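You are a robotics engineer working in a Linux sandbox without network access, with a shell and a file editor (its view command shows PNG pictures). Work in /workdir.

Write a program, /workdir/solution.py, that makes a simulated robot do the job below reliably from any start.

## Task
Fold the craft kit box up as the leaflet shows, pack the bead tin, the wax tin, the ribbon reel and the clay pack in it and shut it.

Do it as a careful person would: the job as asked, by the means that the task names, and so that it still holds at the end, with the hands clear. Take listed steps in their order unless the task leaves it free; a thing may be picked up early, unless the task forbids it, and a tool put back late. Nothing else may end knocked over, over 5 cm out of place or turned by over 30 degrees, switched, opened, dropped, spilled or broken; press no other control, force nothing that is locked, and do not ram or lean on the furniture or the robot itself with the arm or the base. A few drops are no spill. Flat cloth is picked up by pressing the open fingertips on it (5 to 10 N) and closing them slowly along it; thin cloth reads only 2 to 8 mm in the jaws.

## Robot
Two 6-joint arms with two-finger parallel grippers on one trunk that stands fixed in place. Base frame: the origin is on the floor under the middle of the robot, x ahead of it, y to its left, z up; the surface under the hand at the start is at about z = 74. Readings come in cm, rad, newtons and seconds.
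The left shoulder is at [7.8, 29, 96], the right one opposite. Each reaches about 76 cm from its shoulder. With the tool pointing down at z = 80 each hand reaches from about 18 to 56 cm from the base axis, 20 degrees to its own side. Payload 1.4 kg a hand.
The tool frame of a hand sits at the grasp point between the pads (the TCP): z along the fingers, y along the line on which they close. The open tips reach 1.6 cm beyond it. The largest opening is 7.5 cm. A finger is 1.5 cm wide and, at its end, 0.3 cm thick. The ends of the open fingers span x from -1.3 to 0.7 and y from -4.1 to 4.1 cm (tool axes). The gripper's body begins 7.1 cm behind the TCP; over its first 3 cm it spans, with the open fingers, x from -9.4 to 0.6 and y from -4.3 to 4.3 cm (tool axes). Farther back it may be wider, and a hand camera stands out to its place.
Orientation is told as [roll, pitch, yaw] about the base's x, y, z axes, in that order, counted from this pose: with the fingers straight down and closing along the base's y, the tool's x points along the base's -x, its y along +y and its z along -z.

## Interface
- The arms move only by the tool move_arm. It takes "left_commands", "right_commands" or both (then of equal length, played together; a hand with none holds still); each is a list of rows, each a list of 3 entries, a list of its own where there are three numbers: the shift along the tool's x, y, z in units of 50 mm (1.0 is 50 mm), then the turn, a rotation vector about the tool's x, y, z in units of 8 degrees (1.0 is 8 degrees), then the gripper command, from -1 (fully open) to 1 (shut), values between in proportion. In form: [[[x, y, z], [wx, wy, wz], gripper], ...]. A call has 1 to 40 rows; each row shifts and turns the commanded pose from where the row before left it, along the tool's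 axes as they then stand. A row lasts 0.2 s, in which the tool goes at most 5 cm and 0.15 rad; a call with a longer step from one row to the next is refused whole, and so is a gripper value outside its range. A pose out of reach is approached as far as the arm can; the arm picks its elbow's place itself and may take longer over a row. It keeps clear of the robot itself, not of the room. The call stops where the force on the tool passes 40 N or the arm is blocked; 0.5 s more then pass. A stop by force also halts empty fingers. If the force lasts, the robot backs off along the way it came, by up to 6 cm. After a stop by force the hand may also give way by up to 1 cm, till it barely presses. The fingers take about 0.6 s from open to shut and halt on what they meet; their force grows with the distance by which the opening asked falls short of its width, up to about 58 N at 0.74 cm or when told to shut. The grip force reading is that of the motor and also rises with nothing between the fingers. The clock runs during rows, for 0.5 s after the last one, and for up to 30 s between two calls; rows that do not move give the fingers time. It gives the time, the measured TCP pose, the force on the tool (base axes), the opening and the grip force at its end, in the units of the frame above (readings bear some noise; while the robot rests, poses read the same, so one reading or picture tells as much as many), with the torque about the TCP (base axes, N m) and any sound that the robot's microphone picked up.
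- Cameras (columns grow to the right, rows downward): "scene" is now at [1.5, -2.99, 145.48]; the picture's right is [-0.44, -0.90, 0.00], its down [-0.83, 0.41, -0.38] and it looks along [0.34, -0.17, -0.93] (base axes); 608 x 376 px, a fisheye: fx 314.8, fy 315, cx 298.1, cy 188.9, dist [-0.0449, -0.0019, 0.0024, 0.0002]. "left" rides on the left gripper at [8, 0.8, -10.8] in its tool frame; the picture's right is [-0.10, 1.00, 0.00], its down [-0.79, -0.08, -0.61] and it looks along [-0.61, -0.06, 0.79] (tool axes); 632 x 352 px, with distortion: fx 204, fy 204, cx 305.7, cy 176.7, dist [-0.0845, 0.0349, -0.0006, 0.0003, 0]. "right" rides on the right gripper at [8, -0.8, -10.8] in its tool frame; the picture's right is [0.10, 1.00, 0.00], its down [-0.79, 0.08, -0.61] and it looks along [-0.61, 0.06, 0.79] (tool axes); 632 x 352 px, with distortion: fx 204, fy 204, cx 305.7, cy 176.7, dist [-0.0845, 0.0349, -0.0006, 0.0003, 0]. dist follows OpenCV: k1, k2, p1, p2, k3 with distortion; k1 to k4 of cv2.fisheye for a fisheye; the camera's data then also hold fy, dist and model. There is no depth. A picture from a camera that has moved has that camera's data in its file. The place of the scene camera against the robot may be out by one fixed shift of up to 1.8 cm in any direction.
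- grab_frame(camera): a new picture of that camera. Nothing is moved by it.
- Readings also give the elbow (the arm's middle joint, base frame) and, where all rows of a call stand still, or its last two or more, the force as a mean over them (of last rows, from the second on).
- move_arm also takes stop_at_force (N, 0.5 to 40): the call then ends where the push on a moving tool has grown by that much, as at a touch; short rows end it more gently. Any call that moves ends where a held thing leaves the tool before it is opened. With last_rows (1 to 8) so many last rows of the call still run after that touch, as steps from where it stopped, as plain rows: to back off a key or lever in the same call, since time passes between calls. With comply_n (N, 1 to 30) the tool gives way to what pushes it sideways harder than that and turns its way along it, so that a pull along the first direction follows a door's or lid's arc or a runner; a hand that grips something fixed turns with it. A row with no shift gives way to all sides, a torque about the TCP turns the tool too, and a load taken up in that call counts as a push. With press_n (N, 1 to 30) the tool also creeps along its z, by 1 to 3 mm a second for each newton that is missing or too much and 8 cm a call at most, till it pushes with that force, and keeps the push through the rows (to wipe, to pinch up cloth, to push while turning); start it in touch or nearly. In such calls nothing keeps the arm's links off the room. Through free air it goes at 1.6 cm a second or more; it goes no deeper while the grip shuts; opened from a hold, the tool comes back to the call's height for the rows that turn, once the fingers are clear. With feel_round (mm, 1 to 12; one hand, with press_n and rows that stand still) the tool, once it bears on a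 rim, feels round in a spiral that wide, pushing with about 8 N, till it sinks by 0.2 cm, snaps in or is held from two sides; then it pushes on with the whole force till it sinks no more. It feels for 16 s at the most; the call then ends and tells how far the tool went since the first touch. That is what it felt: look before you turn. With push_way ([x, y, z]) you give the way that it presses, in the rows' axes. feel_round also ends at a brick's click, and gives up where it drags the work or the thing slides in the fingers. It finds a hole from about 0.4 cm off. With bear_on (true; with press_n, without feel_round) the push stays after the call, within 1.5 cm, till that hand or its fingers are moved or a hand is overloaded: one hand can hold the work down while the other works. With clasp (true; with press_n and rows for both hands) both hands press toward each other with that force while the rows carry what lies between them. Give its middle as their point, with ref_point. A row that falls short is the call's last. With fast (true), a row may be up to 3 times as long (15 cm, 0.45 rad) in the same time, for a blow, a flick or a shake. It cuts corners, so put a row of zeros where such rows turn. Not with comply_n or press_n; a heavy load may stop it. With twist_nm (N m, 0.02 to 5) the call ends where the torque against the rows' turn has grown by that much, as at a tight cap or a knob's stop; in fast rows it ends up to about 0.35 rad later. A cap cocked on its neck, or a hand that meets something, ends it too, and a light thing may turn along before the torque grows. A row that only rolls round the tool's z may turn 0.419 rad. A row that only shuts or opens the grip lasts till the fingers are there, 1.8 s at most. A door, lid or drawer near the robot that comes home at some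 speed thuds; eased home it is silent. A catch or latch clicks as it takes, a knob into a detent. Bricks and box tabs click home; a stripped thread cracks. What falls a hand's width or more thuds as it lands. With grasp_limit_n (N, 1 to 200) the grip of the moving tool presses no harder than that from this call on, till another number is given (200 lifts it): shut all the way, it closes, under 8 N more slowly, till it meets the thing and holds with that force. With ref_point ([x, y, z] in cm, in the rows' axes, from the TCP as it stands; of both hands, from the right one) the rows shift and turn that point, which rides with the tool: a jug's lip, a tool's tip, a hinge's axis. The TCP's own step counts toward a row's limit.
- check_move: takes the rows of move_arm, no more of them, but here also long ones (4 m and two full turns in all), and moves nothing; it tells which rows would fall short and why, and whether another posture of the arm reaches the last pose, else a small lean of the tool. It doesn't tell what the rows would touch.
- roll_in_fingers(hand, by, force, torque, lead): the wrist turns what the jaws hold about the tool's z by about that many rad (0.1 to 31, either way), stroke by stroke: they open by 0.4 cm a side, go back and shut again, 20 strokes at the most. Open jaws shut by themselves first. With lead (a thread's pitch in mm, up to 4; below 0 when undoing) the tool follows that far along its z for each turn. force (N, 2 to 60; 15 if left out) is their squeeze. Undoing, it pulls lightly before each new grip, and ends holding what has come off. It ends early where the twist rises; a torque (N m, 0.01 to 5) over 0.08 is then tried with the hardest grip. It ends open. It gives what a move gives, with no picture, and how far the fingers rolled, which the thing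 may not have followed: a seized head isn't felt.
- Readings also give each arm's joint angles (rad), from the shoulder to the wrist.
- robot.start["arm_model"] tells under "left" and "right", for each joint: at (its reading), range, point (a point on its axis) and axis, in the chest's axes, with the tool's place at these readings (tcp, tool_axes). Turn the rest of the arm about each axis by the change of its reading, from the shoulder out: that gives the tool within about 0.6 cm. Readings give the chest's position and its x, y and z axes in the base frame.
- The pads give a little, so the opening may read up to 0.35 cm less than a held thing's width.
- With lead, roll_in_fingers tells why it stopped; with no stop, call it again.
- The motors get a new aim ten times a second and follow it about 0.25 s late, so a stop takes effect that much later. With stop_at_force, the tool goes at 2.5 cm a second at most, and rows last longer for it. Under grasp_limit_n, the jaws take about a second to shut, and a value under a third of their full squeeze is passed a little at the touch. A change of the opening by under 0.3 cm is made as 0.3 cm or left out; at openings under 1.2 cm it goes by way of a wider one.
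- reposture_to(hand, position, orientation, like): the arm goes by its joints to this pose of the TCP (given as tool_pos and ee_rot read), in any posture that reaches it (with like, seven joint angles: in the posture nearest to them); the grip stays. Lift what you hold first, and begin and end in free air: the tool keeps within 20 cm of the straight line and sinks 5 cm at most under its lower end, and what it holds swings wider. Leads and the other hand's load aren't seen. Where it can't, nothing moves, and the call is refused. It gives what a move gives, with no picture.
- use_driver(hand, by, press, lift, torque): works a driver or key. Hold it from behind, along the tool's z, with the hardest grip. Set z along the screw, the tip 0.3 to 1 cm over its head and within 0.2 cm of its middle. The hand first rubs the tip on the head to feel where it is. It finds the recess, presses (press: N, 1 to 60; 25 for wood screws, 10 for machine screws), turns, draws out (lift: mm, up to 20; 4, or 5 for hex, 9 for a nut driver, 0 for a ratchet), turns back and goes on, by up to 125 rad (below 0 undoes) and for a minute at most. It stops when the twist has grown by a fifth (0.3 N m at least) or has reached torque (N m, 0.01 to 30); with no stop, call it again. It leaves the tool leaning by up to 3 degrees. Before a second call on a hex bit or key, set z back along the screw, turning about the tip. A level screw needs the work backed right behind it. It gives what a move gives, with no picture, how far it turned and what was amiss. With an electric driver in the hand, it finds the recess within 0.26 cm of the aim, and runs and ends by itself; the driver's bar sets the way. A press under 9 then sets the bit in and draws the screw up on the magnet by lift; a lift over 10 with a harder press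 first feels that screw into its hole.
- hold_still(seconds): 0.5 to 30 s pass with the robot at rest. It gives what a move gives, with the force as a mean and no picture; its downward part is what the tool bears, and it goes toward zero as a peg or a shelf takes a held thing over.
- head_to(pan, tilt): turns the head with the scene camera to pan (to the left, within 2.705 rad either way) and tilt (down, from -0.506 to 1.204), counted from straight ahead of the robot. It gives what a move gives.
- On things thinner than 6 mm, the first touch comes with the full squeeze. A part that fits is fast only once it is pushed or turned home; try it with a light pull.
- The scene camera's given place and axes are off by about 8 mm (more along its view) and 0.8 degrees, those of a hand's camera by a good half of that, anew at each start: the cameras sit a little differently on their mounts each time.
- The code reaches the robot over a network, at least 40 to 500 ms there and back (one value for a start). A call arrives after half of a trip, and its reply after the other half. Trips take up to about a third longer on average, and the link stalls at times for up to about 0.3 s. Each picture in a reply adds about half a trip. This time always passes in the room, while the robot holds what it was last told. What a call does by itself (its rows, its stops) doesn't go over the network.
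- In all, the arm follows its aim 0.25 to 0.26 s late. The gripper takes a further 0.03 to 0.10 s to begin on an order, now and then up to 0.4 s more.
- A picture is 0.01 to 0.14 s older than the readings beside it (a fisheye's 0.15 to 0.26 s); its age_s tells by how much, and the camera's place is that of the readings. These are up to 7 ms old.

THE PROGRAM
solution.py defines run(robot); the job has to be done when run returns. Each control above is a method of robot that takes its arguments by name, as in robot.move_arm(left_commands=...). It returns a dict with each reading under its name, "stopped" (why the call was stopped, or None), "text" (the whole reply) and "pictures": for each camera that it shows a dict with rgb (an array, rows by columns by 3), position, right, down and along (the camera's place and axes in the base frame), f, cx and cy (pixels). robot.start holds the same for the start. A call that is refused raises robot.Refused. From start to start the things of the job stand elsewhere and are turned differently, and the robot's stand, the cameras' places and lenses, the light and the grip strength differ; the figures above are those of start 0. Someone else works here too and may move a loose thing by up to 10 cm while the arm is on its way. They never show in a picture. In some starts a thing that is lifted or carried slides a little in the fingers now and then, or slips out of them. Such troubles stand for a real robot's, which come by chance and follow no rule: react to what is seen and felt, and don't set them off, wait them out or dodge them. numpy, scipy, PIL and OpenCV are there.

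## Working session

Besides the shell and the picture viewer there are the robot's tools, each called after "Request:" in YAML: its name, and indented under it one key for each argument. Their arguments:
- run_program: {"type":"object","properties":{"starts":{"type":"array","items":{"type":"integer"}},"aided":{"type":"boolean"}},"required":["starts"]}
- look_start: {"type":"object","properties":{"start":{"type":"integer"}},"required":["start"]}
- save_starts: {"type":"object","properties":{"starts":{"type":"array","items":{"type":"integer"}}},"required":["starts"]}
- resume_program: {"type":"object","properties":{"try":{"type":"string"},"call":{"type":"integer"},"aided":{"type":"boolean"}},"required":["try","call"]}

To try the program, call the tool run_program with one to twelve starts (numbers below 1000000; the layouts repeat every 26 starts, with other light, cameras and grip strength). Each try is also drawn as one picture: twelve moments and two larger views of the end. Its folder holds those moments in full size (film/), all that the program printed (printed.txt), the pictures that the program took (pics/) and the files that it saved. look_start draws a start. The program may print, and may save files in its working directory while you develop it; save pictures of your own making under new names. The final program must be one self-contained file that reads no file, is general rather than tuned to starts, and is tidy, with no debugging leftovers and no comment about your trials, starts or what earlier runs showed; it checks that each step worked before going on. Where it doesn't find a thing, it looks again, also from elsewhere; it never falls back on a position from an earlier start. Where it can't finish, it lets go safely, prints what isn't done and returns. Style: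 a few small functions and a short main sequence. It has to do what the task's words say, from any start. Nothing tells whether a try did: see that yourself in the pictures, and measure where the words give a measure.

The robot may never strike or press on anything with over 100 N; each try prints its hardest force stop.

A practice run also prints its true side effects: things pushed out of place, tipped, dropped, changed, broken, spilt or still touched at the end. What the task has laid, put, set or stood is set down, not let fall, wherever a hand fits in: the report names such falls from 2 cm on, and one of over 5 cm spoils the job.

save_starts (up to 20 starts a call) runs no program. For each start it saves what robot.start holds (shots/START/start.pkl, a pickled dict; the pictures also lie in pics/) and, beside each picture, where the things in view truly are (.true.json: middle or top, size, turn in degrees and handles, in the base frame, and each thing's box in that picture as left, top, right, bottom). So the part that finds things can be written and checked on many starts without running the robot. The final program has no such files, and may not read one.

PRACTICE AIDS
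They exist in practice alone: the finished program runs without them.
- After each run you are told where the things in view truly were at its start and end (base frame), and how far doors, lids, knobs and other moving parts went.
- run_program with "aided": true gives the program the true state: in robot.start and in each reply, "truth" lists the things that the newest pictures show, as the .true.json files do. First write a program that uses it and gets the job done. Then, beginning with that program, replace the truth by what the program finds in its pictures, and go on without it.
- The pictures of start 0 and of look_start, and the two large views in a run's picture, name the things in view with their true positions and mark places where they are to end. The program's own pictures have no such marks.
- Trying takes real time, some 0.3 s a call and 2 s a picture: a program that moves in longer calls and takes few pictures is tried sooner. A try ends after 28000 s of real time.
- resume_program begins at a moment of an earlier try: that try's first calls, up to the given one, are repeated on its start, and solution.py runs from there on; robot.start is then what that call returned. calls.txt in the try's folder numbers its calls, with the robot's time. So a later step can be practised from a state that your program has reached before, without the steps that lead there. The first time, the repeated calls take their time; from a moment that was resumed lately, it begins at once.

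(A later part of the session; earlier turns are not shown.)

```bash
cd /workdir; ls; ls dev; wc -l dev/p*.py
```

```text
__pycache__
dev
pics
runs
shots
solution.py
start0
tmp
devlib.py
last.sh
logs.sh
mall.sh
mk.sh
mock.py
mont.py
old
p1_motion.py
p2_model.py
p3_vision.py
p4_planning.py
p5_1flaps.py
p5_2ears.py
p5_3front.py
p5_4back.py
p5_5pack.py
p5_6shut.py
p6_main.py
reg.py
sub.py
truth.py
vt.py
x1.py
x2.py
x3.py
x4.py
x5.py
  246 dev/p1_motion.py
  150 dev/p2_model.py
  266 dev/p3_vision.py
  369 dev/p4_planning.py
  113 dev/p5_1flaps.py
   82 dev/p5_2ears.py
  112 dev/p5_3front.py
   23 dev/p5_4back.py
  215 dev/p5_5pack.py
   76 dev/p5_6shut.py
   19 dev/p6_main.py
 1671 total
```

```bash
cd /workdir/dev; cat p1_motion.py p2_model.py
```

```text
"""Folds the craft kit box as its leaflet shows, packs the four supplies in it and shuts it."""
from collections import Counter, namedtuple
from contextlib import suppress
from functools import lru_cache
from itertools import product

import cv2
import numpy as np
from scipy.optimize import least_squares
from scipy.spatial import ConvexHull
from scipy.spatial.transform import Rotation

TABLE = 74.0
DOWN = np.diag([-1.0, 1.0, -1.0])
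TIP = np.array([-0.3, 0.0, 1.6])
WRIST = np.array([-4.4, 0.0, -16.63])
UPPER, FORE, LINK, BEND = 26.4, 25.225, 7.4, 0.2402
LOW = np.array([-2.5, -1.5, 0.45, -1.53, 0.05, -2.05])
HIGH = np.array([2.5, 2.03, 3.0, 1.53, 3.09, 2.05])
STIFFNESS = np.array([80.0, 80, 80, 10, 10, 10])
PLAY = np.radians([0.25, 1.15, 0.95, 0.9, 0.6, 0.9])
LEAD = 11.5
MOUNT = 17.5, 88.0
OPEN = 7.5
Z = np.array([0.0, 0.0, 1.0])

# A point of the tool (off) is to be at a place (at), turned as R, with this opening, pushing with this force.
Way = namedtuple('Way', 'at R off width force')


class Failed(Exception):
    """A step could not be done."""


class Halted(Exception):
    """A move was stopped, or a hand did not get to where it should."""


# ---------------------------------------------------------------- the arms

def vec(*a):
    return np.array(a, float)


def unit(v):
    return v / (np.linalg.norm(v, axis=-1, keepdims=True) + 1e-9)


def turn(axis, degrees):
    """Rotation matrices about x (0), y (1) or z (2)."""
    a = np.radians(degrees)
    i, j = (axis + 1) % 3, (axis + 2) % 3
    R = np.zeros(np.shape(a) + (3, 3))
    R[..., axis, axis] = 1
    R[..., i, i] = R[..., j, j] = np.cos(a)
    R[..., j, i], R[..., i, j] = np.sin(a), -np.sin(a)
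    return R


def apply(R, v):
    return np.einsum('...ij,...j->...i', R, v)


def inverse(side, p, R):
    """Joint angles for TCP poses; side is 1 for the left arm and -1 for the right one."""
    w = p + apply(R, WRIST) - vec(6, 30 * side, 96)
    heading = np.arctan2(w[..., 1], w[..., 0])
    M = turn(2, -np.degrees(heading)) @ R @ DOWN
    pitch = np.arctan2(M[..., 0, 2], M[..., 2, 2])
    r = np.hypot(w[..., 0], w[..., 1]) - 2 + LINK * np.sin(pitch)
    z = w[..., 2] + LINK * np.cos(pitch)
    c = (r * r + z * z - UPPER ** 2 - FORE ** 2) / (2 * UPPER * FORE)
    elbow = np.arccos(np.clip(c, -1, 1))
    q2 = np.arctan2(r, z) - np.arctan2(FORE * np.sin(elbow), UPPER + FORE * np.cos(elbow))
    q3 = elbow + BEND - np.maximum(c - 1, 0)
    return np.stack([-side * heading, q2, q3, np.pi + pitch - q2 - q3,
                     np.pi / 2 - side * np.arcsin(np.clip(M[..., 1, 2], -1, 1)),
                     side * np.arctan2(M[..., 1, 0], M[..., 1, 1])], -1)


def forward(side, q):
    """TCP place and axes, and a point and the axis of each joint."""
    d = np.degrees(q)
    H = turn(2, -side * d[..., 0])
    A = H @ turn(1, d[..., 1])
    B = A @ turn(1, d[..., 2] - np.degrees(BEND))
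    C = H @ turn(1, d[..., 1:4].sum(-1) - 180)
    R = C @ turn(0, side * (d[..., 4] - 90)) @ turn(2, side * d[..., 5]) @ DOWN
    shoulder = vec(6, 30 * side, 96) + 2 * H[..., 0]
    elbow = shoulder + UPPER * A[..., 2]
    knuckle = elbow + FORE * B[..., 2]
    wrist = knuckle - LINK * C[..., 2]
    points = np.stack([shoulder - 2 * H[..., 0], shoulder, elbow, knuckle, wrist, wrist], -2)
    axes = np.stack([-side * H[..., 2], H[..., 1], H[..., 1], H[..., 1], side * C[..., 0], -side * R[..., 2]], -2)
    return wrist - apply(R, WRIST), R, points, axes


def loaded(side, at, R, off, force):
    """Joint angles of a pose, and the angles to aim at so that the soft arm pushes with a force there."""
    q = inverse(side, at - apply(R, off), R)
    _, _, points, axes = forward(side, q)
    torque = np.einsum('...ij,...j->...i', np.cross(axes, (at[..., None, :] - points) / 100), force)
    return q, q + torque / STIFFNESS


def slack(q):
    """How far the joints are from their ends, in rad."""
    return np.minimum(q - LOW, HIGH - q).min(-1)


def between(a, b, step, n=1):
    """Ways from a to b, a row apart."""
    spin = Rotation.from_matrix(a.R.T @ b.R).as_rotvec()
    span = max(np.linalg.norm(b.at - a.at), np.linalg.norm(spin) * 14, np.linalg.norm(b.force - a.force) / 4)
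    n = max(n, int(np.ceil(span / step)))
    mix = lambda x, y, t: x + (y - x) * t
    return [Way(mix(a.at, b.at, t), a.R @ Rotation.from_rotvec(spin * t).as_matrix(), mix(a.off, b.off, t),
                a.width if b.width is None else mix(a.width, b.width, t), mix(a.force, b.force, t)) for t in np.arange(1, n + 1) / n]


class Arm:
    """Turns wanted poses into rows, making up for the softness, the friction and the errors of the joints."""

    def __init__(self, rig, name):
        self.rig, self.name, self.side = rig, name, 1 if name == 'left' else -1
        self.offsets, self.shift = np.zeros(6), np.zeros(3)
        self.home = Way(vec(29, 28 * self.side, TABLE + 24), DOWN, TIP, OPEN, np.zeros(3))
        self.adopt(self.width())

    def read(self, what):
        return np.array(self.rig.reply[f'{self.name}_{what}'], float)

    def width(self):
        return float(self.read('gripper_width'))

    def reading(self):
        return self.read('tool_pos'), Rotation.from_euler('xyz', self.read('ee_rot')).as_matrix() @ DOWN

    def joints(self):
        return inverse(self.side, *self.reading()) + self.offsets

    def pose(self):
        p, R = forward(self.side, self.joints())[:2]
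        return p + self.shift, R

    def point(self, off=TIP):
        p, R = self.pose()
        return p + R @ off

    def miss(self):
        return self.way.at - self.point(self.way.off)

    def balls(self):
        """The arm's balls where it is and where it is aimed."""
        return arm_balls(self.side, np.array([self.joints(), inverse(self.side, *self.aim) + self.offsets]), self.width()) + self.shift

    def solve(self, way):
        return inverse(self.side, way.at - self.shift - way.R @ way.off, way.R)

    def adopt(self, width):
        """Takes the pose that the arm has for the one that is wanted."""
        self.aim, self.q, self.play = self.reading(), self.joints(), np.zeros(6)
        self.way = Way(self.point(), self.pose()[1], TIP, width, np.zeros(3))

    def anchor(self):
        """Makes the commanded pose a known one again."""
        before = self.aim, self.q, self.play, self.way
        self.adopt(self.way.width)
        try:
            self.rig.call('reposture_to', hand=self.name, position=self.read('tool_pos').tolist(), orientation=self.read('ee_rot').tolist())
        except self.rig.robot.Refused:
            self.aim, self.q, self.play, self.way = before

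    def here(self, goal):
        """The present way, told for the same point of the tool as the goal."""
        return self.way._replace(at=self.way.at + self.way.R @ (goal.off - self.way.off), off=goal.off)

    def rows(self, goal, step, n=1):
        rows = []
        for way in between(self.here(goal), goal, step, n):
            q, aim = loaded(self.side, way.at - self.shift, way.R, way.off, way.force)
            aim = q + (aim - q) * LEAD / max(LEAD, np.linalg.norm(np.diff(forward(self.side, np.array([q, aim]))[0], axis=0)))
            self.play = np.clip(self.play + (q - self.q) / 0.008, -1, 1)
            self.q, self.way = q, way
            rows += self.reach(*forward(self.side, np.clip(aim + PLAY * self.play - self.offsets, LOW, HIGH))[:2], way.width)
        return rows

    def reach(self, p, R, width):
        p0, R0 = self.aim
        spin = Rotation.from_matrix(R0.T @ R).as_rotvec()
        n = int(max(np.linalg.norm(p - p0) / 4.9, np.linalg.norm(spin) / 0.147)) + 1
        self.aim = p, R
        return [[((R0 @ Rotation.from_rotvec(spin * i / n).as_matrix()).T @ (p - p0) / n / 5).tolist(),
                 (spin / n / np.radians(8)).tolist(), float(np.clip(1 - 2 * width / OPEN, -1, 1))] for i in range(n)]

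    def go(self, *ways, **options):
        self.rig.play({self: ways}, **options)

    def insist(self, most=12):
        """Pushes harder till the tool is at its place."""
        _, _, points, axes = forward(self.side, self.q)
        J = np.cross(axes, (self.way.at - points) / 100)
        for _ in range(3):
            if np.linalg.norm(self.miss()) > 0.5:
                force = self.way.force + np.linalg.solve(100 * J.T @ (J / STIFFNESS[:, None]) + 0.1 * np.eye(3), self.miss())
                self.go(self.way._replace(force=force * min(1, most / np.linalg.norm(force))))

    def grip(self, width, limit=200, still=1):
        self.go(self.way._replace(width=width), step=9, still=still, grasp_limit_n=limit)


class Rig:
    def __init__(self, robot):
        self.robot, self.reply = robot, robot.start
        self.arms = self.left, self.right = Arm(self, 'left'), Arm(self, 'right')

    def call(self, control, **arguments):
        self.reply = getattr(self.robot, control)(**arguments)
        return self.reply

    def other(self, arm):
        return self.right if arm is self.left else self.left

    def play(self, moves, step=1.0, still=0, **options):
        """Plays the arms' lists of ways side by side, way for way."""
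        rows = {arm: [] for arm in moves}
        rest = lambda part, n: [[[0, 0, 0], [0, 0, 0], part[-1][2]]] * n
        for ways in zip(*moves.values()):
            n = max(len(between(arm.here(way), way, step)) for arm, way in zip(moves, ways))
            for arm, way in zip(moves, ways):
                rows[arm] += arm.rows(way, step, n)
            length = max(map(len, rows.values()))
            for part in rows.values():
                part += rest(part, length - len(part))
        for i in range(0, length + still, 40):
            commands = {arm.name + '_commands': (part + rest(part, still))[i:i + 40] for arm, part in rows.items()}
            reply = self.call('move_arm', **commands, **options)
            if reply['stopped'] or 'out of reach' in reply['text']:
                for arm in moves:
                    arm.adopt(arm.way.width)
                raise Halted(reply['stopped'] or 'a pose is out of reach')
        if any(np.linalg.norm(arm.miss()) > 3.5 for arm in moves):
            raise Halted('a hand has strayed')

    def picture(self, camera):
        return self.robot.grab_frame(camera=camera)['pictures'][camera]


# ---------------------------------------------------------------- the box

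CARD = 0.3


def across(points):
    """A panel that is the same on both sides of the blank's middle line."""
    return points + [(u, -v) for u, v in reversed(points)]


# The flat blank: u runs from the front to the lid, v to the left. Each panel: parent, point and axis of its crease, outline.
PANELS = {
    'base': (None, None, None, across([(-7.65, 8.65), (7.65, 8.65)])),
    'front': ('base', (-7.65, 0), (0, 1), across([(-12.45, 8.75), (-7.65, 8.75)])),
    'top': ('front', (-12.45, 0), (0, 1), across([(-13.14, 8.4), (-12.45, 8.4)])),
    'inner': ('top', (-13.14, 0), (0, 1), across([(-17.7, 8.35), (-13.14, 8.35)])),
    'back': ('base', (7.65, 0), (0, -1), across([(7.65, 8.6), (12.45, 8.6)])),
    'lid': ('back', (12.45, 0), (0, -1), across([(12.45, 8.2), (26.75, 8.2)])),
    'tuck': ('lid', (26.75, 0), (0, -1), across([(26.75, 7.5), (30.8, 6.5)])),
}
for s, name in ((1, 'left'), (-1, 'right')):
    for part, parent, point, axis, outline in (
            ('side', 'base', (0, 8.65), (s, 0), [(-7.32, 8.65), (7.32, 8.65), (7.32, 13.45), (-7.32, 13.45)]),
            ('front ear', name + ' side', (-7.32, 0), (0, 1), [(-7.32, 8.9), (-7.32, 13.35), (-12.2, 13.35), (-13.15, 12.4), (-13.15, 8.9)]),
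            ('back ear', name + ' side', (7.32, 0), (0, -1), [(7.32, 8.9), (7.32, 13.35), (11.8, 13.35), (12.7, 12.4), (12.7, 8.9)]),
            ('wing', 'lid', (0, 8.2), (s, 0), [(12.8, 8.2), (14.5, 10.3), (16, 11.5), (17.8, 12.1), (25.1, 12.1), (26.2, 8.2)])):
        PANELS[f'{name} {part}'] = (parent, (point[0], s * point[1]), axis, [(u, s * v) for u, v in outline])


def edge_points():
    """Points along the edges of the flat panels, with the edge's direction and the panel's number."""
    rows = []
    for n, (_, _, _, outline) in enumerate(PANELS.values()):
        corners = np.pad(outline, ((0, 0), (0, 1)))
        for a, b in zip(corners, np.roll(corners, -1, 0)):
            count = max(int(np.linalg.norm(b - a) / 0.55), 1)
            rows += [(*(a + (b - a) * (i + 0.5) / count), *unit(b - a), n) for i in range(count)]
    rows = np.array(rows)
    return rows[:, :3], rows[:, 3:6], rows[:, 6].astype(int)


def lineage(panel):
    return [panel] + lineage(PANELS[panel][0]) if panel else []


SIDES = {1: 'left side', -1: 'right side'}
WALLS = [panel for panel in PANELS if panel != 'base']
EDGES, SPARSE = edge_points(), 7
MIDDLES = np.array([[*np.mean(outline, 0), 0] for _, _, _, outline in PANELS.values()])
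HINGES = np.array([[(*(point or (0, 0)), 0), (*(axis or (0, 0)), 0)] for _, point, axis, _ in PANELS.values()])
MOVED_BY = np.array([[hinge in lineage(panel) for hinge in PANELS] for panel in PANELS])


class Box:
    """Where the box is, how far each crease is folded, and how far its front is tipped up while the lid stays put; in degrees."""

    def __init__(self, x, y, yaw, angles=(), tilt=0.0):
        self.x, self.y, self.yaw, self.tilt = x, y, yaw, tilt
        self.R = turn(2, yaw) @ turn(1, tilt)
        self.origin = vec(x, y, TABLE) + (turn(2, yaw) - self.R) @ vec(7.65, 0, 0)
        self.angles = {**dict.fromkeys(PANELS, 0.0), **dict(angles)}

    def folded(self, tilt=None, **angles):
        return Box(self.x, self.y, self.yaw, {**self.angles, **angles}, self.tilt if tilt is None else tilt)

    def moved(self, x=0.0, y=0.0, yaw=0.0):
        return Box(x, y, yaw, self.angles, self.tilt)

    def changed(self, by):
        return Box(*(getattr(self, k) + by.get(k, 0) for k in ('x', 'y', 'yaw')),
                   {k: a + by.get(k, 0) for k, a in self.angles.items()}, self.tilt + by.get('tilt', 0))

    def frame(self, panel):
        """Turn and shift that take a panel from the flat blank to its place, in the box's axes."""
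        parent, point, axis, _ = PANELS[panel]
        if parent is None:
            return np.eye(3), vec(0, 0, CARD / 2)
        R, t = self.frame(parent)
        fold, point = turn(int(axis[0] == 0), sum(axis) * (self.angles[panel] + self.tilt * (panel == 'back'))), vec(*point, 0)
        return R @ fold, t + R @ (point - fold @ point)

    def on(self, panel, u, v, w=0.0):
        R, t = self.frame(panel)
        return R @ vec(u, v, w) + t

    def world(self, p):
        return self.origin + np.asarray(p) @ self.R.T

    def local(self, p):
        return (p - self.origin) @ self.R

    def frames(self):
        """The turns and shifts of all panels in the base frame."""
        R, t = zip(*map(self.frame, PANELS))
        return self.R @ np.array(R), self.world(t)

    def rim(self):
        """Points along the edges of all panels, in the base frame."""
        R, t = self.frames()
        points, _, panel = (part[::SPARSE] for part in EDGES)
        return apply(R[panel], points) + t[panel]

    def distance(self, points, panels=PANELS):
        """How far points are from the nearest of these panels."""
        points, least = self.local(points), np.inf
        for panel in panels:
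            R, t = self.frame(panel)
            outline = np.pad(PANELS[panel][3], ((0, 0), (0, 1)))
            p = (points - t) @ R
            least = np.minimum(least, np.linalg.norm(p - np.clip(p, outline.min(0), outline.max(0)), axis=-1))
        return least - CARD / 2

    def way(self, at, R, width=None, force=(0, 0, 0), off=TIP):
        """A way given in the box's axes."""
        return Way(self.world(at), self.R @ R @ DOWN, off, width, self.R @ vec(*force))


def finger(width, side):
    """The end of one finger in the tool's frame."""
    return TIP + vec(0, side * width / 2, 0)


# Balls that fill the hand, in the tool's frame: x, y, z, radius, and the way that the ball goes as the jaws open.
HAND = np.array([(x, y, -7, 1.9, 0) for x in (-7.5, -4.4, -1.3) for y in (-2.5, 0, 2.5)]
                + [(-4.4, 0, z, 3.2, 0) for z in (-11, -14, -17)] + [(x, 0, -12, r, 0) for x, r in ((1, 1.6), (4, 1.8), (8.7, 2.9))]
                + [(x, s * r, z, r, s) for s in (-1, 1) for x, z, r in (
                    (-0.2, 0.9, 0.4), (-0.2, -1, 0.55), (-1.9, -1, 0.55), (-0.5, -3.3, 1), (-3.4, -3.3, 1), (-1, -5, 1.4), (-5.5, -5, 1.4))])
FINGER_BALL = 15
RADII = np.concatenate([HAND[:, 3], (3.7, 4.5, 4.7, 3.7, 3.5, 3.3, 5, 6.3, 5.8, 4.5)])


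def hand_balls(p, R, width):
    local = HAND[:, :3] + np.multiply.outer(width, HAND[:, 4:] * (0, 0.5, 0))
    return p[..., None, :] + local @ np.swapaxes(R, -1, -2)


def arm_balls(side, q, width):
    """The middles of the balls that fill the hand and the arm at these joint angles."""
    p, R, joints, axes = forward(side, q)
    shoulder, elbow, knuckle, wrist = (joints[..., i:i + 1, :] for i in (1, 2, 3, 4))
    return np.concatenate([hand_balls(p, R, width), wrist + 6.6 * side * axes[..., 4:5, :], (wrist + knuckle) / 2]
                          + [knuckle + (elbow - knuckle) * t for t in (0, 0.2, 0.4, 0.6, 0.8, 1)]
                          + [elbow + (shoulder - elbow) * t for t in (0.25, 0.5)], -2)


def apart(a, b):
    """The least distance between the balls of two arms."""
    return (np.linalg.norm(a[..., :, None, :] - b[..., None, :, :], axis=-1) - RADII[:, None] - RADII).min()
```

```bash
cd /workdir/dev; cat p3_vision.py
```

```text
# ---------------------------------------------------------------- seeing

FINGER_ENDS = np.array([[0.68, -3.93, 1.6], [0.68, 3.93, 1.6]])
UNKNOWNS = ['x', 'y', 'yaw', 'tilt', *PANELS]
CAMERAS = {name: slice(len(UNKNOWNS) + 9 * i, len(UNKNOWNS) + 9 * i + 9) for i, name in enumerate(('scene', 'left', 'right'))}


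class View:
    """A picture, the axes about which its camera may be turned amiss, and the balls of the arms that hide things in it."""

    def __init__(self, camera, picture, pivots, axes, balls):
        self.camera, self.picture, self.pivots, self.turns, self.balls = camera, picture, pivots, axes, balls
        self.rgb = picture['rgb'].astype(np.float32)
        logs = np.log(cv2.GaussianBlur(self.rgb, (0, 0), 0.7) + 25)
        pink = logs[..., 0] + logs[..., 2] - 2 * logs[..., 1]
        black, white = (cv2.morphologyEx(mask.astype(np.uint8), cv2.MORPH_OPEN, np.ones((4, 4)))
                        for mask in ((self.rgb.max(-1) < 75) & (pink < 0.15), self.rgb.min(-1) > 243))
        self.maps = np.dstack([np.clip(pink, -0.2, 0.4), logs.mean(-1), 1 - cv2.dilate(black, np.ones((5, 5))), 1 - white]).astype(np.float32)
        self.correct(np.zeros(9))

    def correct(self, error):
        """Sets the camera's pose from its errors: six turns in degrees and a shift."""
        self.eye, self.axes = self.picture['position'], np.array([self.picture[k] for k in ('right', 'down', 'along')]).T
        for pivot, R in zip(self.pivots[::-1], Rotation.from_rotvec(self.turns * np.radians(error[:6, None])).as_matrix()[::-1]):
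            self.eye, self.axes = pivot + R @ (self.eye - pivot), R @ self.axes
        self.eye = self.eye + error[6:]
        return self

    def pixels(self, points):
        x, y, z = np.moveaxis((points - self.eye) @ self.axes, -1, 0)
        r, k = np.hypot(x, y) + 1e-9, self.picture['dist']
        if self.picture['model'] == 'radial':
            a = np.minimum(r / np.maximum(z, 1e-3), 3)
            bent = a * (1 + a * a * (k[0] + a * a * k[1]))
        else:
            a = np.arctan2(r, z)
            bent = a * np.polyval([*k[::-1], 1], a * a)
        return np.stack([self.picture['f'] * bent * x / r + self.picture['cx'], self.picture['fy'] * bent * y / r + self.picture['cy']], -1)

    def sample(self, points, maps):
        return cv2.remap(maps, self.pixels(points).astype(np.float32), None, cv2.INTER_LINEAR)

    def clear(self, points):
        """Which points neither an arm nor the arms' mount hides."""
        rays, far = unit(points - self.eye), np.linalg.norm(points - self.eye, axis=-1)
        ahead = np.clip(rays @ (self.balls - self.eye).T, 0, far[:, None])
        gaps = np.linalg.norm(self.eye + ahead[..., None] * rays[:, None] - self.balls, axis=-1)
        radii = np.tile(RADII, 2) + 0.4
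        behind = self.eye[0] + rays[:, 0] * (MOUNT[1] - self.eye[2]) / np.minimum(rays[:, 2], -1e-3) < MOUNT[0]
        return (gaps > radii)[:, np.linalg.norm(self.balls - self.eye, axis=-1) > 7.5].all(1) & ~(behind & (self.eye[2] > MOUNT[1]))

    def unhidden(self, *things, margin=1.2):
        """1 in the pixels that show neither an arm nor one of these sets of points."""
        mask = np.ones(self.rgb.shape[:2], np.float32)
        sizes = self.picture['f'] * (np.tile(RADII, 2) + margin) / np.linalg.norm(self.balls - self.eye, axis=-1)
        for (x, y), size in zip(self.pixels(self.balls).astype(int).tolist(), sizes):
            if size < 65:
                cv2.circle(mask, (x, y), int(size), 0, -1)
        for points in things:
            cv2.fillConvexPoly(mask, cv2.convexHull(self.pixels(points).astype(np.int32)), 0)
        return mask

    def pinkness(self, white=0.0):
        """Above 0 on the card, below 0 on bright things of other colours, 0 where the picture tells nothing."""
        pink, lit, tinted = (self.maps[..., i] for i in (0, 2, 3))
        return np.tanh((pink - float(np.median(pink[lit * tinted > 0])) - 0.1) / 0.1) * lit * tinted + white * (1 - tinted)


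def finger_ends(view, p, R):
    """The pixels of the ends of the open fingers, where both stand out against a bright ground."""
    found = []
    for x, y in np.round(view.pixels(p + FINGER_ENDS @ R.T)).astype(int):
        patch = cv2.resize(view.rgb[y - 22:y + 30, x - 24:x + 24, 0], None, fx=4, fy=4, interpolation=cv2.INTER_CUBIC)
        dark, bright = np.percentile(patch[-30:], 10), np.percentile(patch[:100], 30)
        _, labels, stats, _ = cv2.connectedComponentsWithStats((patch < 0.55 * dark + 0.45 * bright).astype(np.uint8))
        if bright < dark + 40 or len(stats) < 2:
            return None
        rows, columns = np.nonzero(labels == 1 + stats[1:, 4].argmax())
        top = rows < rows.min() + 8
        if rows.min() < 16 or np.ptp(columns[top]) > 32:
            return None
        found.append(vec(x - 24, y - 22) + (vec(columns[top].mean(), rows.min()) - 1.5) / 4)
    return np.array(found)


def locate(layers, inside, outside, ranges, steps, allowed=lambda poses: True):
    """The x, y and yaw within the ranges at which a pattern stands out most, and by how much.

    layers are (view, map) pairs; the maps are to be high at the points inside and low at those outside."""
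    points = np.vstack([inside, outside])
    weights = np.concatenate([np.full(len(inside), 1 / len(inside)), np.full(len(outside), -1 / len(outside))])

    def score(poses):
        placed = points @ turn(2, -poses[:, 2]) + np.pad(poses[:, None, :2], ((0, 0), (0, 0), (0, 1)))
        return sum(view.sample(placed, image) for view, image in layers) @ weights * allowed(poses)

    poses = np.array(list(product(*(np.arange(low, high + 1e-6, step) for (low, high), step in zip(ranges, steps)))))
    around = np.array(list(product((-1, 0, 1), repeat=3))) * np.multiply(steps, np.ptp(ranges, axis=1) > 0)
    for shrink in (2, 4, 8, 16, 32):
        scores = np.concatenate([score(part) for part in np.array_split(poses, len(poses) // 2000 + 1)])
        best = poses[np.argsort(-scores)[:12]]
        poses = np.unique((best[:, None] + around / shrink).reshape(-1, 3), axis=0)
    return best[0], scores.max()


def first_hits(frames, eye, rays):
    """The panel that each ray meets first (or -1), and how far off."""
    depth = np.full((len(PANELS), len(rays)), np.inf)
    for n, (R, t, (_, _, _, outline)) in enumerate(zip(*frames, PANELS.values())):
        start, way = (eye - t) @ R, rays @ R
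        far = (np.sign(start[2]) * CARD / 2 - start[2]) / (way[:, 2] + 1e-9)
        corners = np.array(outline)
        edges, to = np.roll(corners, -1, 0) - corners, (start[:2] + far[:, None] * way[:, :2])[:, None] - corners
        sides = edges[:, 0] * to[..., 1] - edges[:, 1] * to[..., 0]
        depth[n] = np.where(((sides > 0).all(1) | (sides < 0).all(1)) & (far > 0), far, np.inf)
    return np.where(np.isfinite(depth.min(0)), depth.argmin(0), -1), depth.min(0)


def seen_edges(frames, view):
    """The edge points in view: place, a pixel's step out of the panel, panel, and whether the background lies beyond."""
    points, along, panel = EDGES
    R, t = frames[0][panel], frames[1][panel]
    normal = R[..., 2] * np.sign(np.sum((view.eye - t) * R[..., 2], -1))[:, None]
    outward = apply(R, points - MIDDLES[panel])
    points = apply(R, points) + t + normal * CARD / 2
    ray, far = unit(points - view.eye), np.linalg.norm(points - view.eye, axis=-1)
    out = unit(np.cross(ray, apply(R, along)))
    out *= np.sign(np.sum(out * outward, -1))[:, None]
    inner, _ = first_hits(frames, view.eye, unit(points - 0.06 * out - view.eye))
    outer, beyond = first_hits(frames, view.eye, unit(points + 0.45 * out - view.eye))
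    flush = (np.abs(np.sum(frames[0][outer][..., 2] * normal, -1)) > 0.93) & (beyond < far + 1.2)
    keep = (inner == panel) & ((outer < 0) | ~flush & (beyond > far - 0.6)) & view.clear(points)
    return points[keep], out[keep] * far[keep, None] / view.picture['f'], panel[keep], outer[keep] < 0


def edge_offsets(view, points, out, rim, scale):
    """How many pixels farther out the picture shows each edge, how sure and how sharp that is, and whether it can tell."""
    reach = int(2 * scale.max()) + 1
    offsets = np.arange(-reach - 1, reach + 2.0)
    profile = np.moveaxis(view.sample(points[:, None] + out[:, None] * np.arange(-reach - 1, reach + 4.0)[:, None], view.maps), -1, 0)
    (pink, light, lit), tinted = profile[:3, :, :-2], profile[3, :, 4:]
    usual = np.interp(light[:, 1:-1], (5.25, 5.55), (0.2, 0.08))
    fade, shade = np.tanh(np.maximum(pink[:, :-2] - pink[:, 2:], 0) / usual), np.abs(light[:, :-2] - light[:, 2:])
    strength = np.where(rim[:, None], fade, 0.5 * np.tanh(fade + 3 * shade))
    known, offsets = lit[:, :-2] * lit[:, 2:] * tinted, offsets[1:-1]
    weights = strength ** 2 * known * np.exp(-0.5 * (offsets / scale[:, None]) ** 2)
    total = weights.sum(1) + 1e-6
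    miss = weights @ offsets / total
    return miss, total / (total + 0.1), np.sum(weights * (offsets - miss[:, None]) ** 2, 1) / total, known[:, reach]


Fit = namedtuple('Fit', 'support share box errors doubt')


def fit(start, errors, doubt, view):
    """Moves the box, its creases and the camera onto the picture's edges, each as far as the doubt about it allows."""
    box, change, prior, own = start, np.zeros(len(doubt)), np.linalg.inv(doubt), CAMERAS[view.camera]
    least = np.full(len(doubt), -np.inf)
    least[3:len(UNKNOWNS)] = [-(30 if 'ear' in name else 2) - angle for name, angle in {'tilt': start.tilt, **start.angles}.items()]
    for narrowing in (1.6, 1.6, 1.1, 0.8, 0.55, 0.4, 0.28, 0.2, 0.12, 0.06, 0):
        R, t = frames = box.frames()
        points, out, panel, rim = seen_edges(frames, view.correct((errors + change)[own]))
        if len(points) < 10:
            return Fit(0, 0, start, errors, doubt)
        pull = out / np.sum(out ** 2, -1)[:, None]
        spin = lambda axis, about: np.radians(np.sum(np.cross(axis, points[:, None] - about) * pull[:, None], -1))
        J = np.zeros((len(points), len(doubt)))
        J[:, :len(UNKNOWNS)] = np.hstack([pull[:, :2], spin(Z, vec(box.x, box.y, 0)),
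                                          spin(box.R[:, 1], box.world(vec(7.65, 0, 0))) * ~MOVED_BY[panel, list(PANELS).index('back'), None],
                                          spin(apply(R, HINGES[:, 1]), apply(R, HINGES[:, 0]) + t) * MOVED_BY[panel]])
        J[:, own] = -np.hstack([spin(view.turns, view.pivots), pull])
        scale = np.clip(narrowing * np.sqrt(np.sum(J @ doubt * J, 1)), 1.5, 24)
        miss, sure, blur, known = edge_offsets(view, points, out, rim, scale)
        weight = trust = sure * np.where(rim, 1, np.clip((10 - scale) / 6, 0, 1)) / (2 + blur + 0.3 * scale ** 2) / 2
        for _ in range(3):
            H = J.T @ (J * weight[:, None]) + prior
            step = np.linalg.solve(H, J.T @ (weight * miss) - prior @ change)
            weight = trust / (1 + ((miss - J @ step) / (0.5 * scale + 0.5)) ** 2)
        change = np.maximum(change + step, least)
        box = start.changed(dict(zip(UNKNOWNS, change)))
    pixels = view.pixels(points)
    crowd = np.exp(-np.sum((pixels[:, None] - pixels) ** 2, -1) / 18).sum(1)
    support = known / crowd @ (sure - np.where(rim, 0.45, 0.3)) - 0.25 * change @ prior @ change
    return Fit(support, known @ (sure > 0.5) / max(known.sum(), 30), box, errors + change, np.linalg.inv(H))


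class Sight:
    """What is believed of the box and of the errors of the arms and the cameras, with the doubt about it all."""

    def __init__(self, rig):
        self.rig, self.box, self.guesses, self.fingers = rig, Box(0, 0, 0), ({},), {'left': [], 'right': []}
        joints = [0.8, 1.1, 1.1, 1.8, 1.6, 3, 0.3, 0.3, 0.3]
        self.doubt = np.diag(np.square([0.1] * len(UNKNOWNS) + [0.8, 0.8, 0.8, 0.01, 0.01, 0.01, 1, 1, 1] + joints * 2))
        self.errors = np.zeros(len(self.doubt))

    def view(self, camera):
        picture = self.rig.picture(camera)
        balls = np.vstack([arm.balls()[0] for arm in self.rig.arms])
        if camera == 'scene':
            view = View(camera, picture, np.tile(picture['position'], (6, 1)), np.tile(np.eye(3), (2, 1)), balls)
        else:
            arm = getattr(self.rig, camera)
            view = View(camera, picture, *forward(arm.side, inverse(arm.side, *arm.reading()))[2:], balls)
            self.remount(view, arm)
        return view.correct(self.errors[CAMERAS[camera]])

    def remount(self, view, arm):
        """Shifts a hand camera on its mount so that it sees the fingers' ends where they are."""
        (p, R), seen = arm.reading(), self.fingers[arm.name]
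        ends = finger_ends(view, p, R) if arm.width() > OPEN - 0.06 else None
        if ends is not None:
            seen.append(ends)
        if seen:
            shift = least_squares(lambda m: (view.pixels(p + (FINGER_ENDS - m) @ R.T) - np.median(seen, 0)).ravel(), np.zeros(3)).x
            view.picture = {**view.picture, 'position': view.picture['position'] + R @ shift}

    def expect(self, box=None, guesses=({},), place=0.0, **doubts):
        """Sets what the next look starts from: guesses at the angles, and more doubt about the place (cm) and the named angles."""
        doubts = {'x': place, 'y': place, 'yaw': 4 * place, **doubts}
        self.box, self.guesses = box or self.box, guesses
        self.doubt = self.doubt + np.diag(np.square([doubts.get(name, 0) for name in UNKNOWNS] + [0] * 27))

    def follow(self, box, views):
        """Fits a guess to one view after the other: the support for it, the views that agree, and the belief that results."""
        support, seen, errors, doubt = 0, 0, self.errors, self.doubt
        for view in views:
            drift = np.zeros(len(doubt))
            drift[CAMERAS[view.camera]] = (view.camera != 'scene') * vec(0.03, 0.03, 0.03, 0.2, 0.2, 0.2, 0.12, 0.12, 0.12)
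            found = fit(box, errors, doubt + np.diag(drift ** 2), view)
            support += found.support
            if found.share > 0.55:
                seen, (box, errors, doubt) = seen + 1, found[2:]
        return support, seen, (box, errors, doubt)

    def update(self, views):
        """Takes the guess that the views support most, the whole scene first if the place is in doubt; tells whether the box was seen."""
        views = sorted(views, key=lambda view: (view.camera == 'scene') != (self.doubt[0, 0] > 1))
        _, seen, belief = max((self.follow(self.box.folded(**guess), views) for guess in self.guesses), key=lambda option: option[0])
        if seen:
            (box, self.errors, self.doubt), self.guesses = belief, ({},)
            self.box = box.folded(tilt=0) if box.tilt < box.angles['back'] + 8 else box.folded(back=0)
        for arm in self.rig.arms:
            error = self.errors[CAMERAS[arm.name]]
            arm.offsets, arm.shift = np.radians(error[:6]), error[6:]
        for view in views:
            view.correct(self.errors[CAMERAS[view.camera]])
        return seen > 0

    def search(self, scene, *views):
        """Looks for the box, folded as it is believed to be, all over the table."""
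        shape = self.box.moved()
        points, out, _, rim = seen_edges(shape.frames(), Overhead(scene.picture))
        points, out = points[rim][::4], unit(out[rim][::4])
        (x, y, yaw), _ = locate([(scene, scene.pinkness())], np.vstack([points - 1.2 * out, points - 3.5 * out]), points + 1.5 * out,
                                [(18, 62), (-10, 38), (-120, 130)], (2, 2, 10))
        self.expect(shape.moved(x, y, yaw), self.guesses, place=1)
        return self.update([scene, *views])


class Overhead:
    """A view from far above."""

    def __init__(self, picture):
        self.eye, self.picture, self.clear = vec(0, 0, 900), picture, lambda points: True
```

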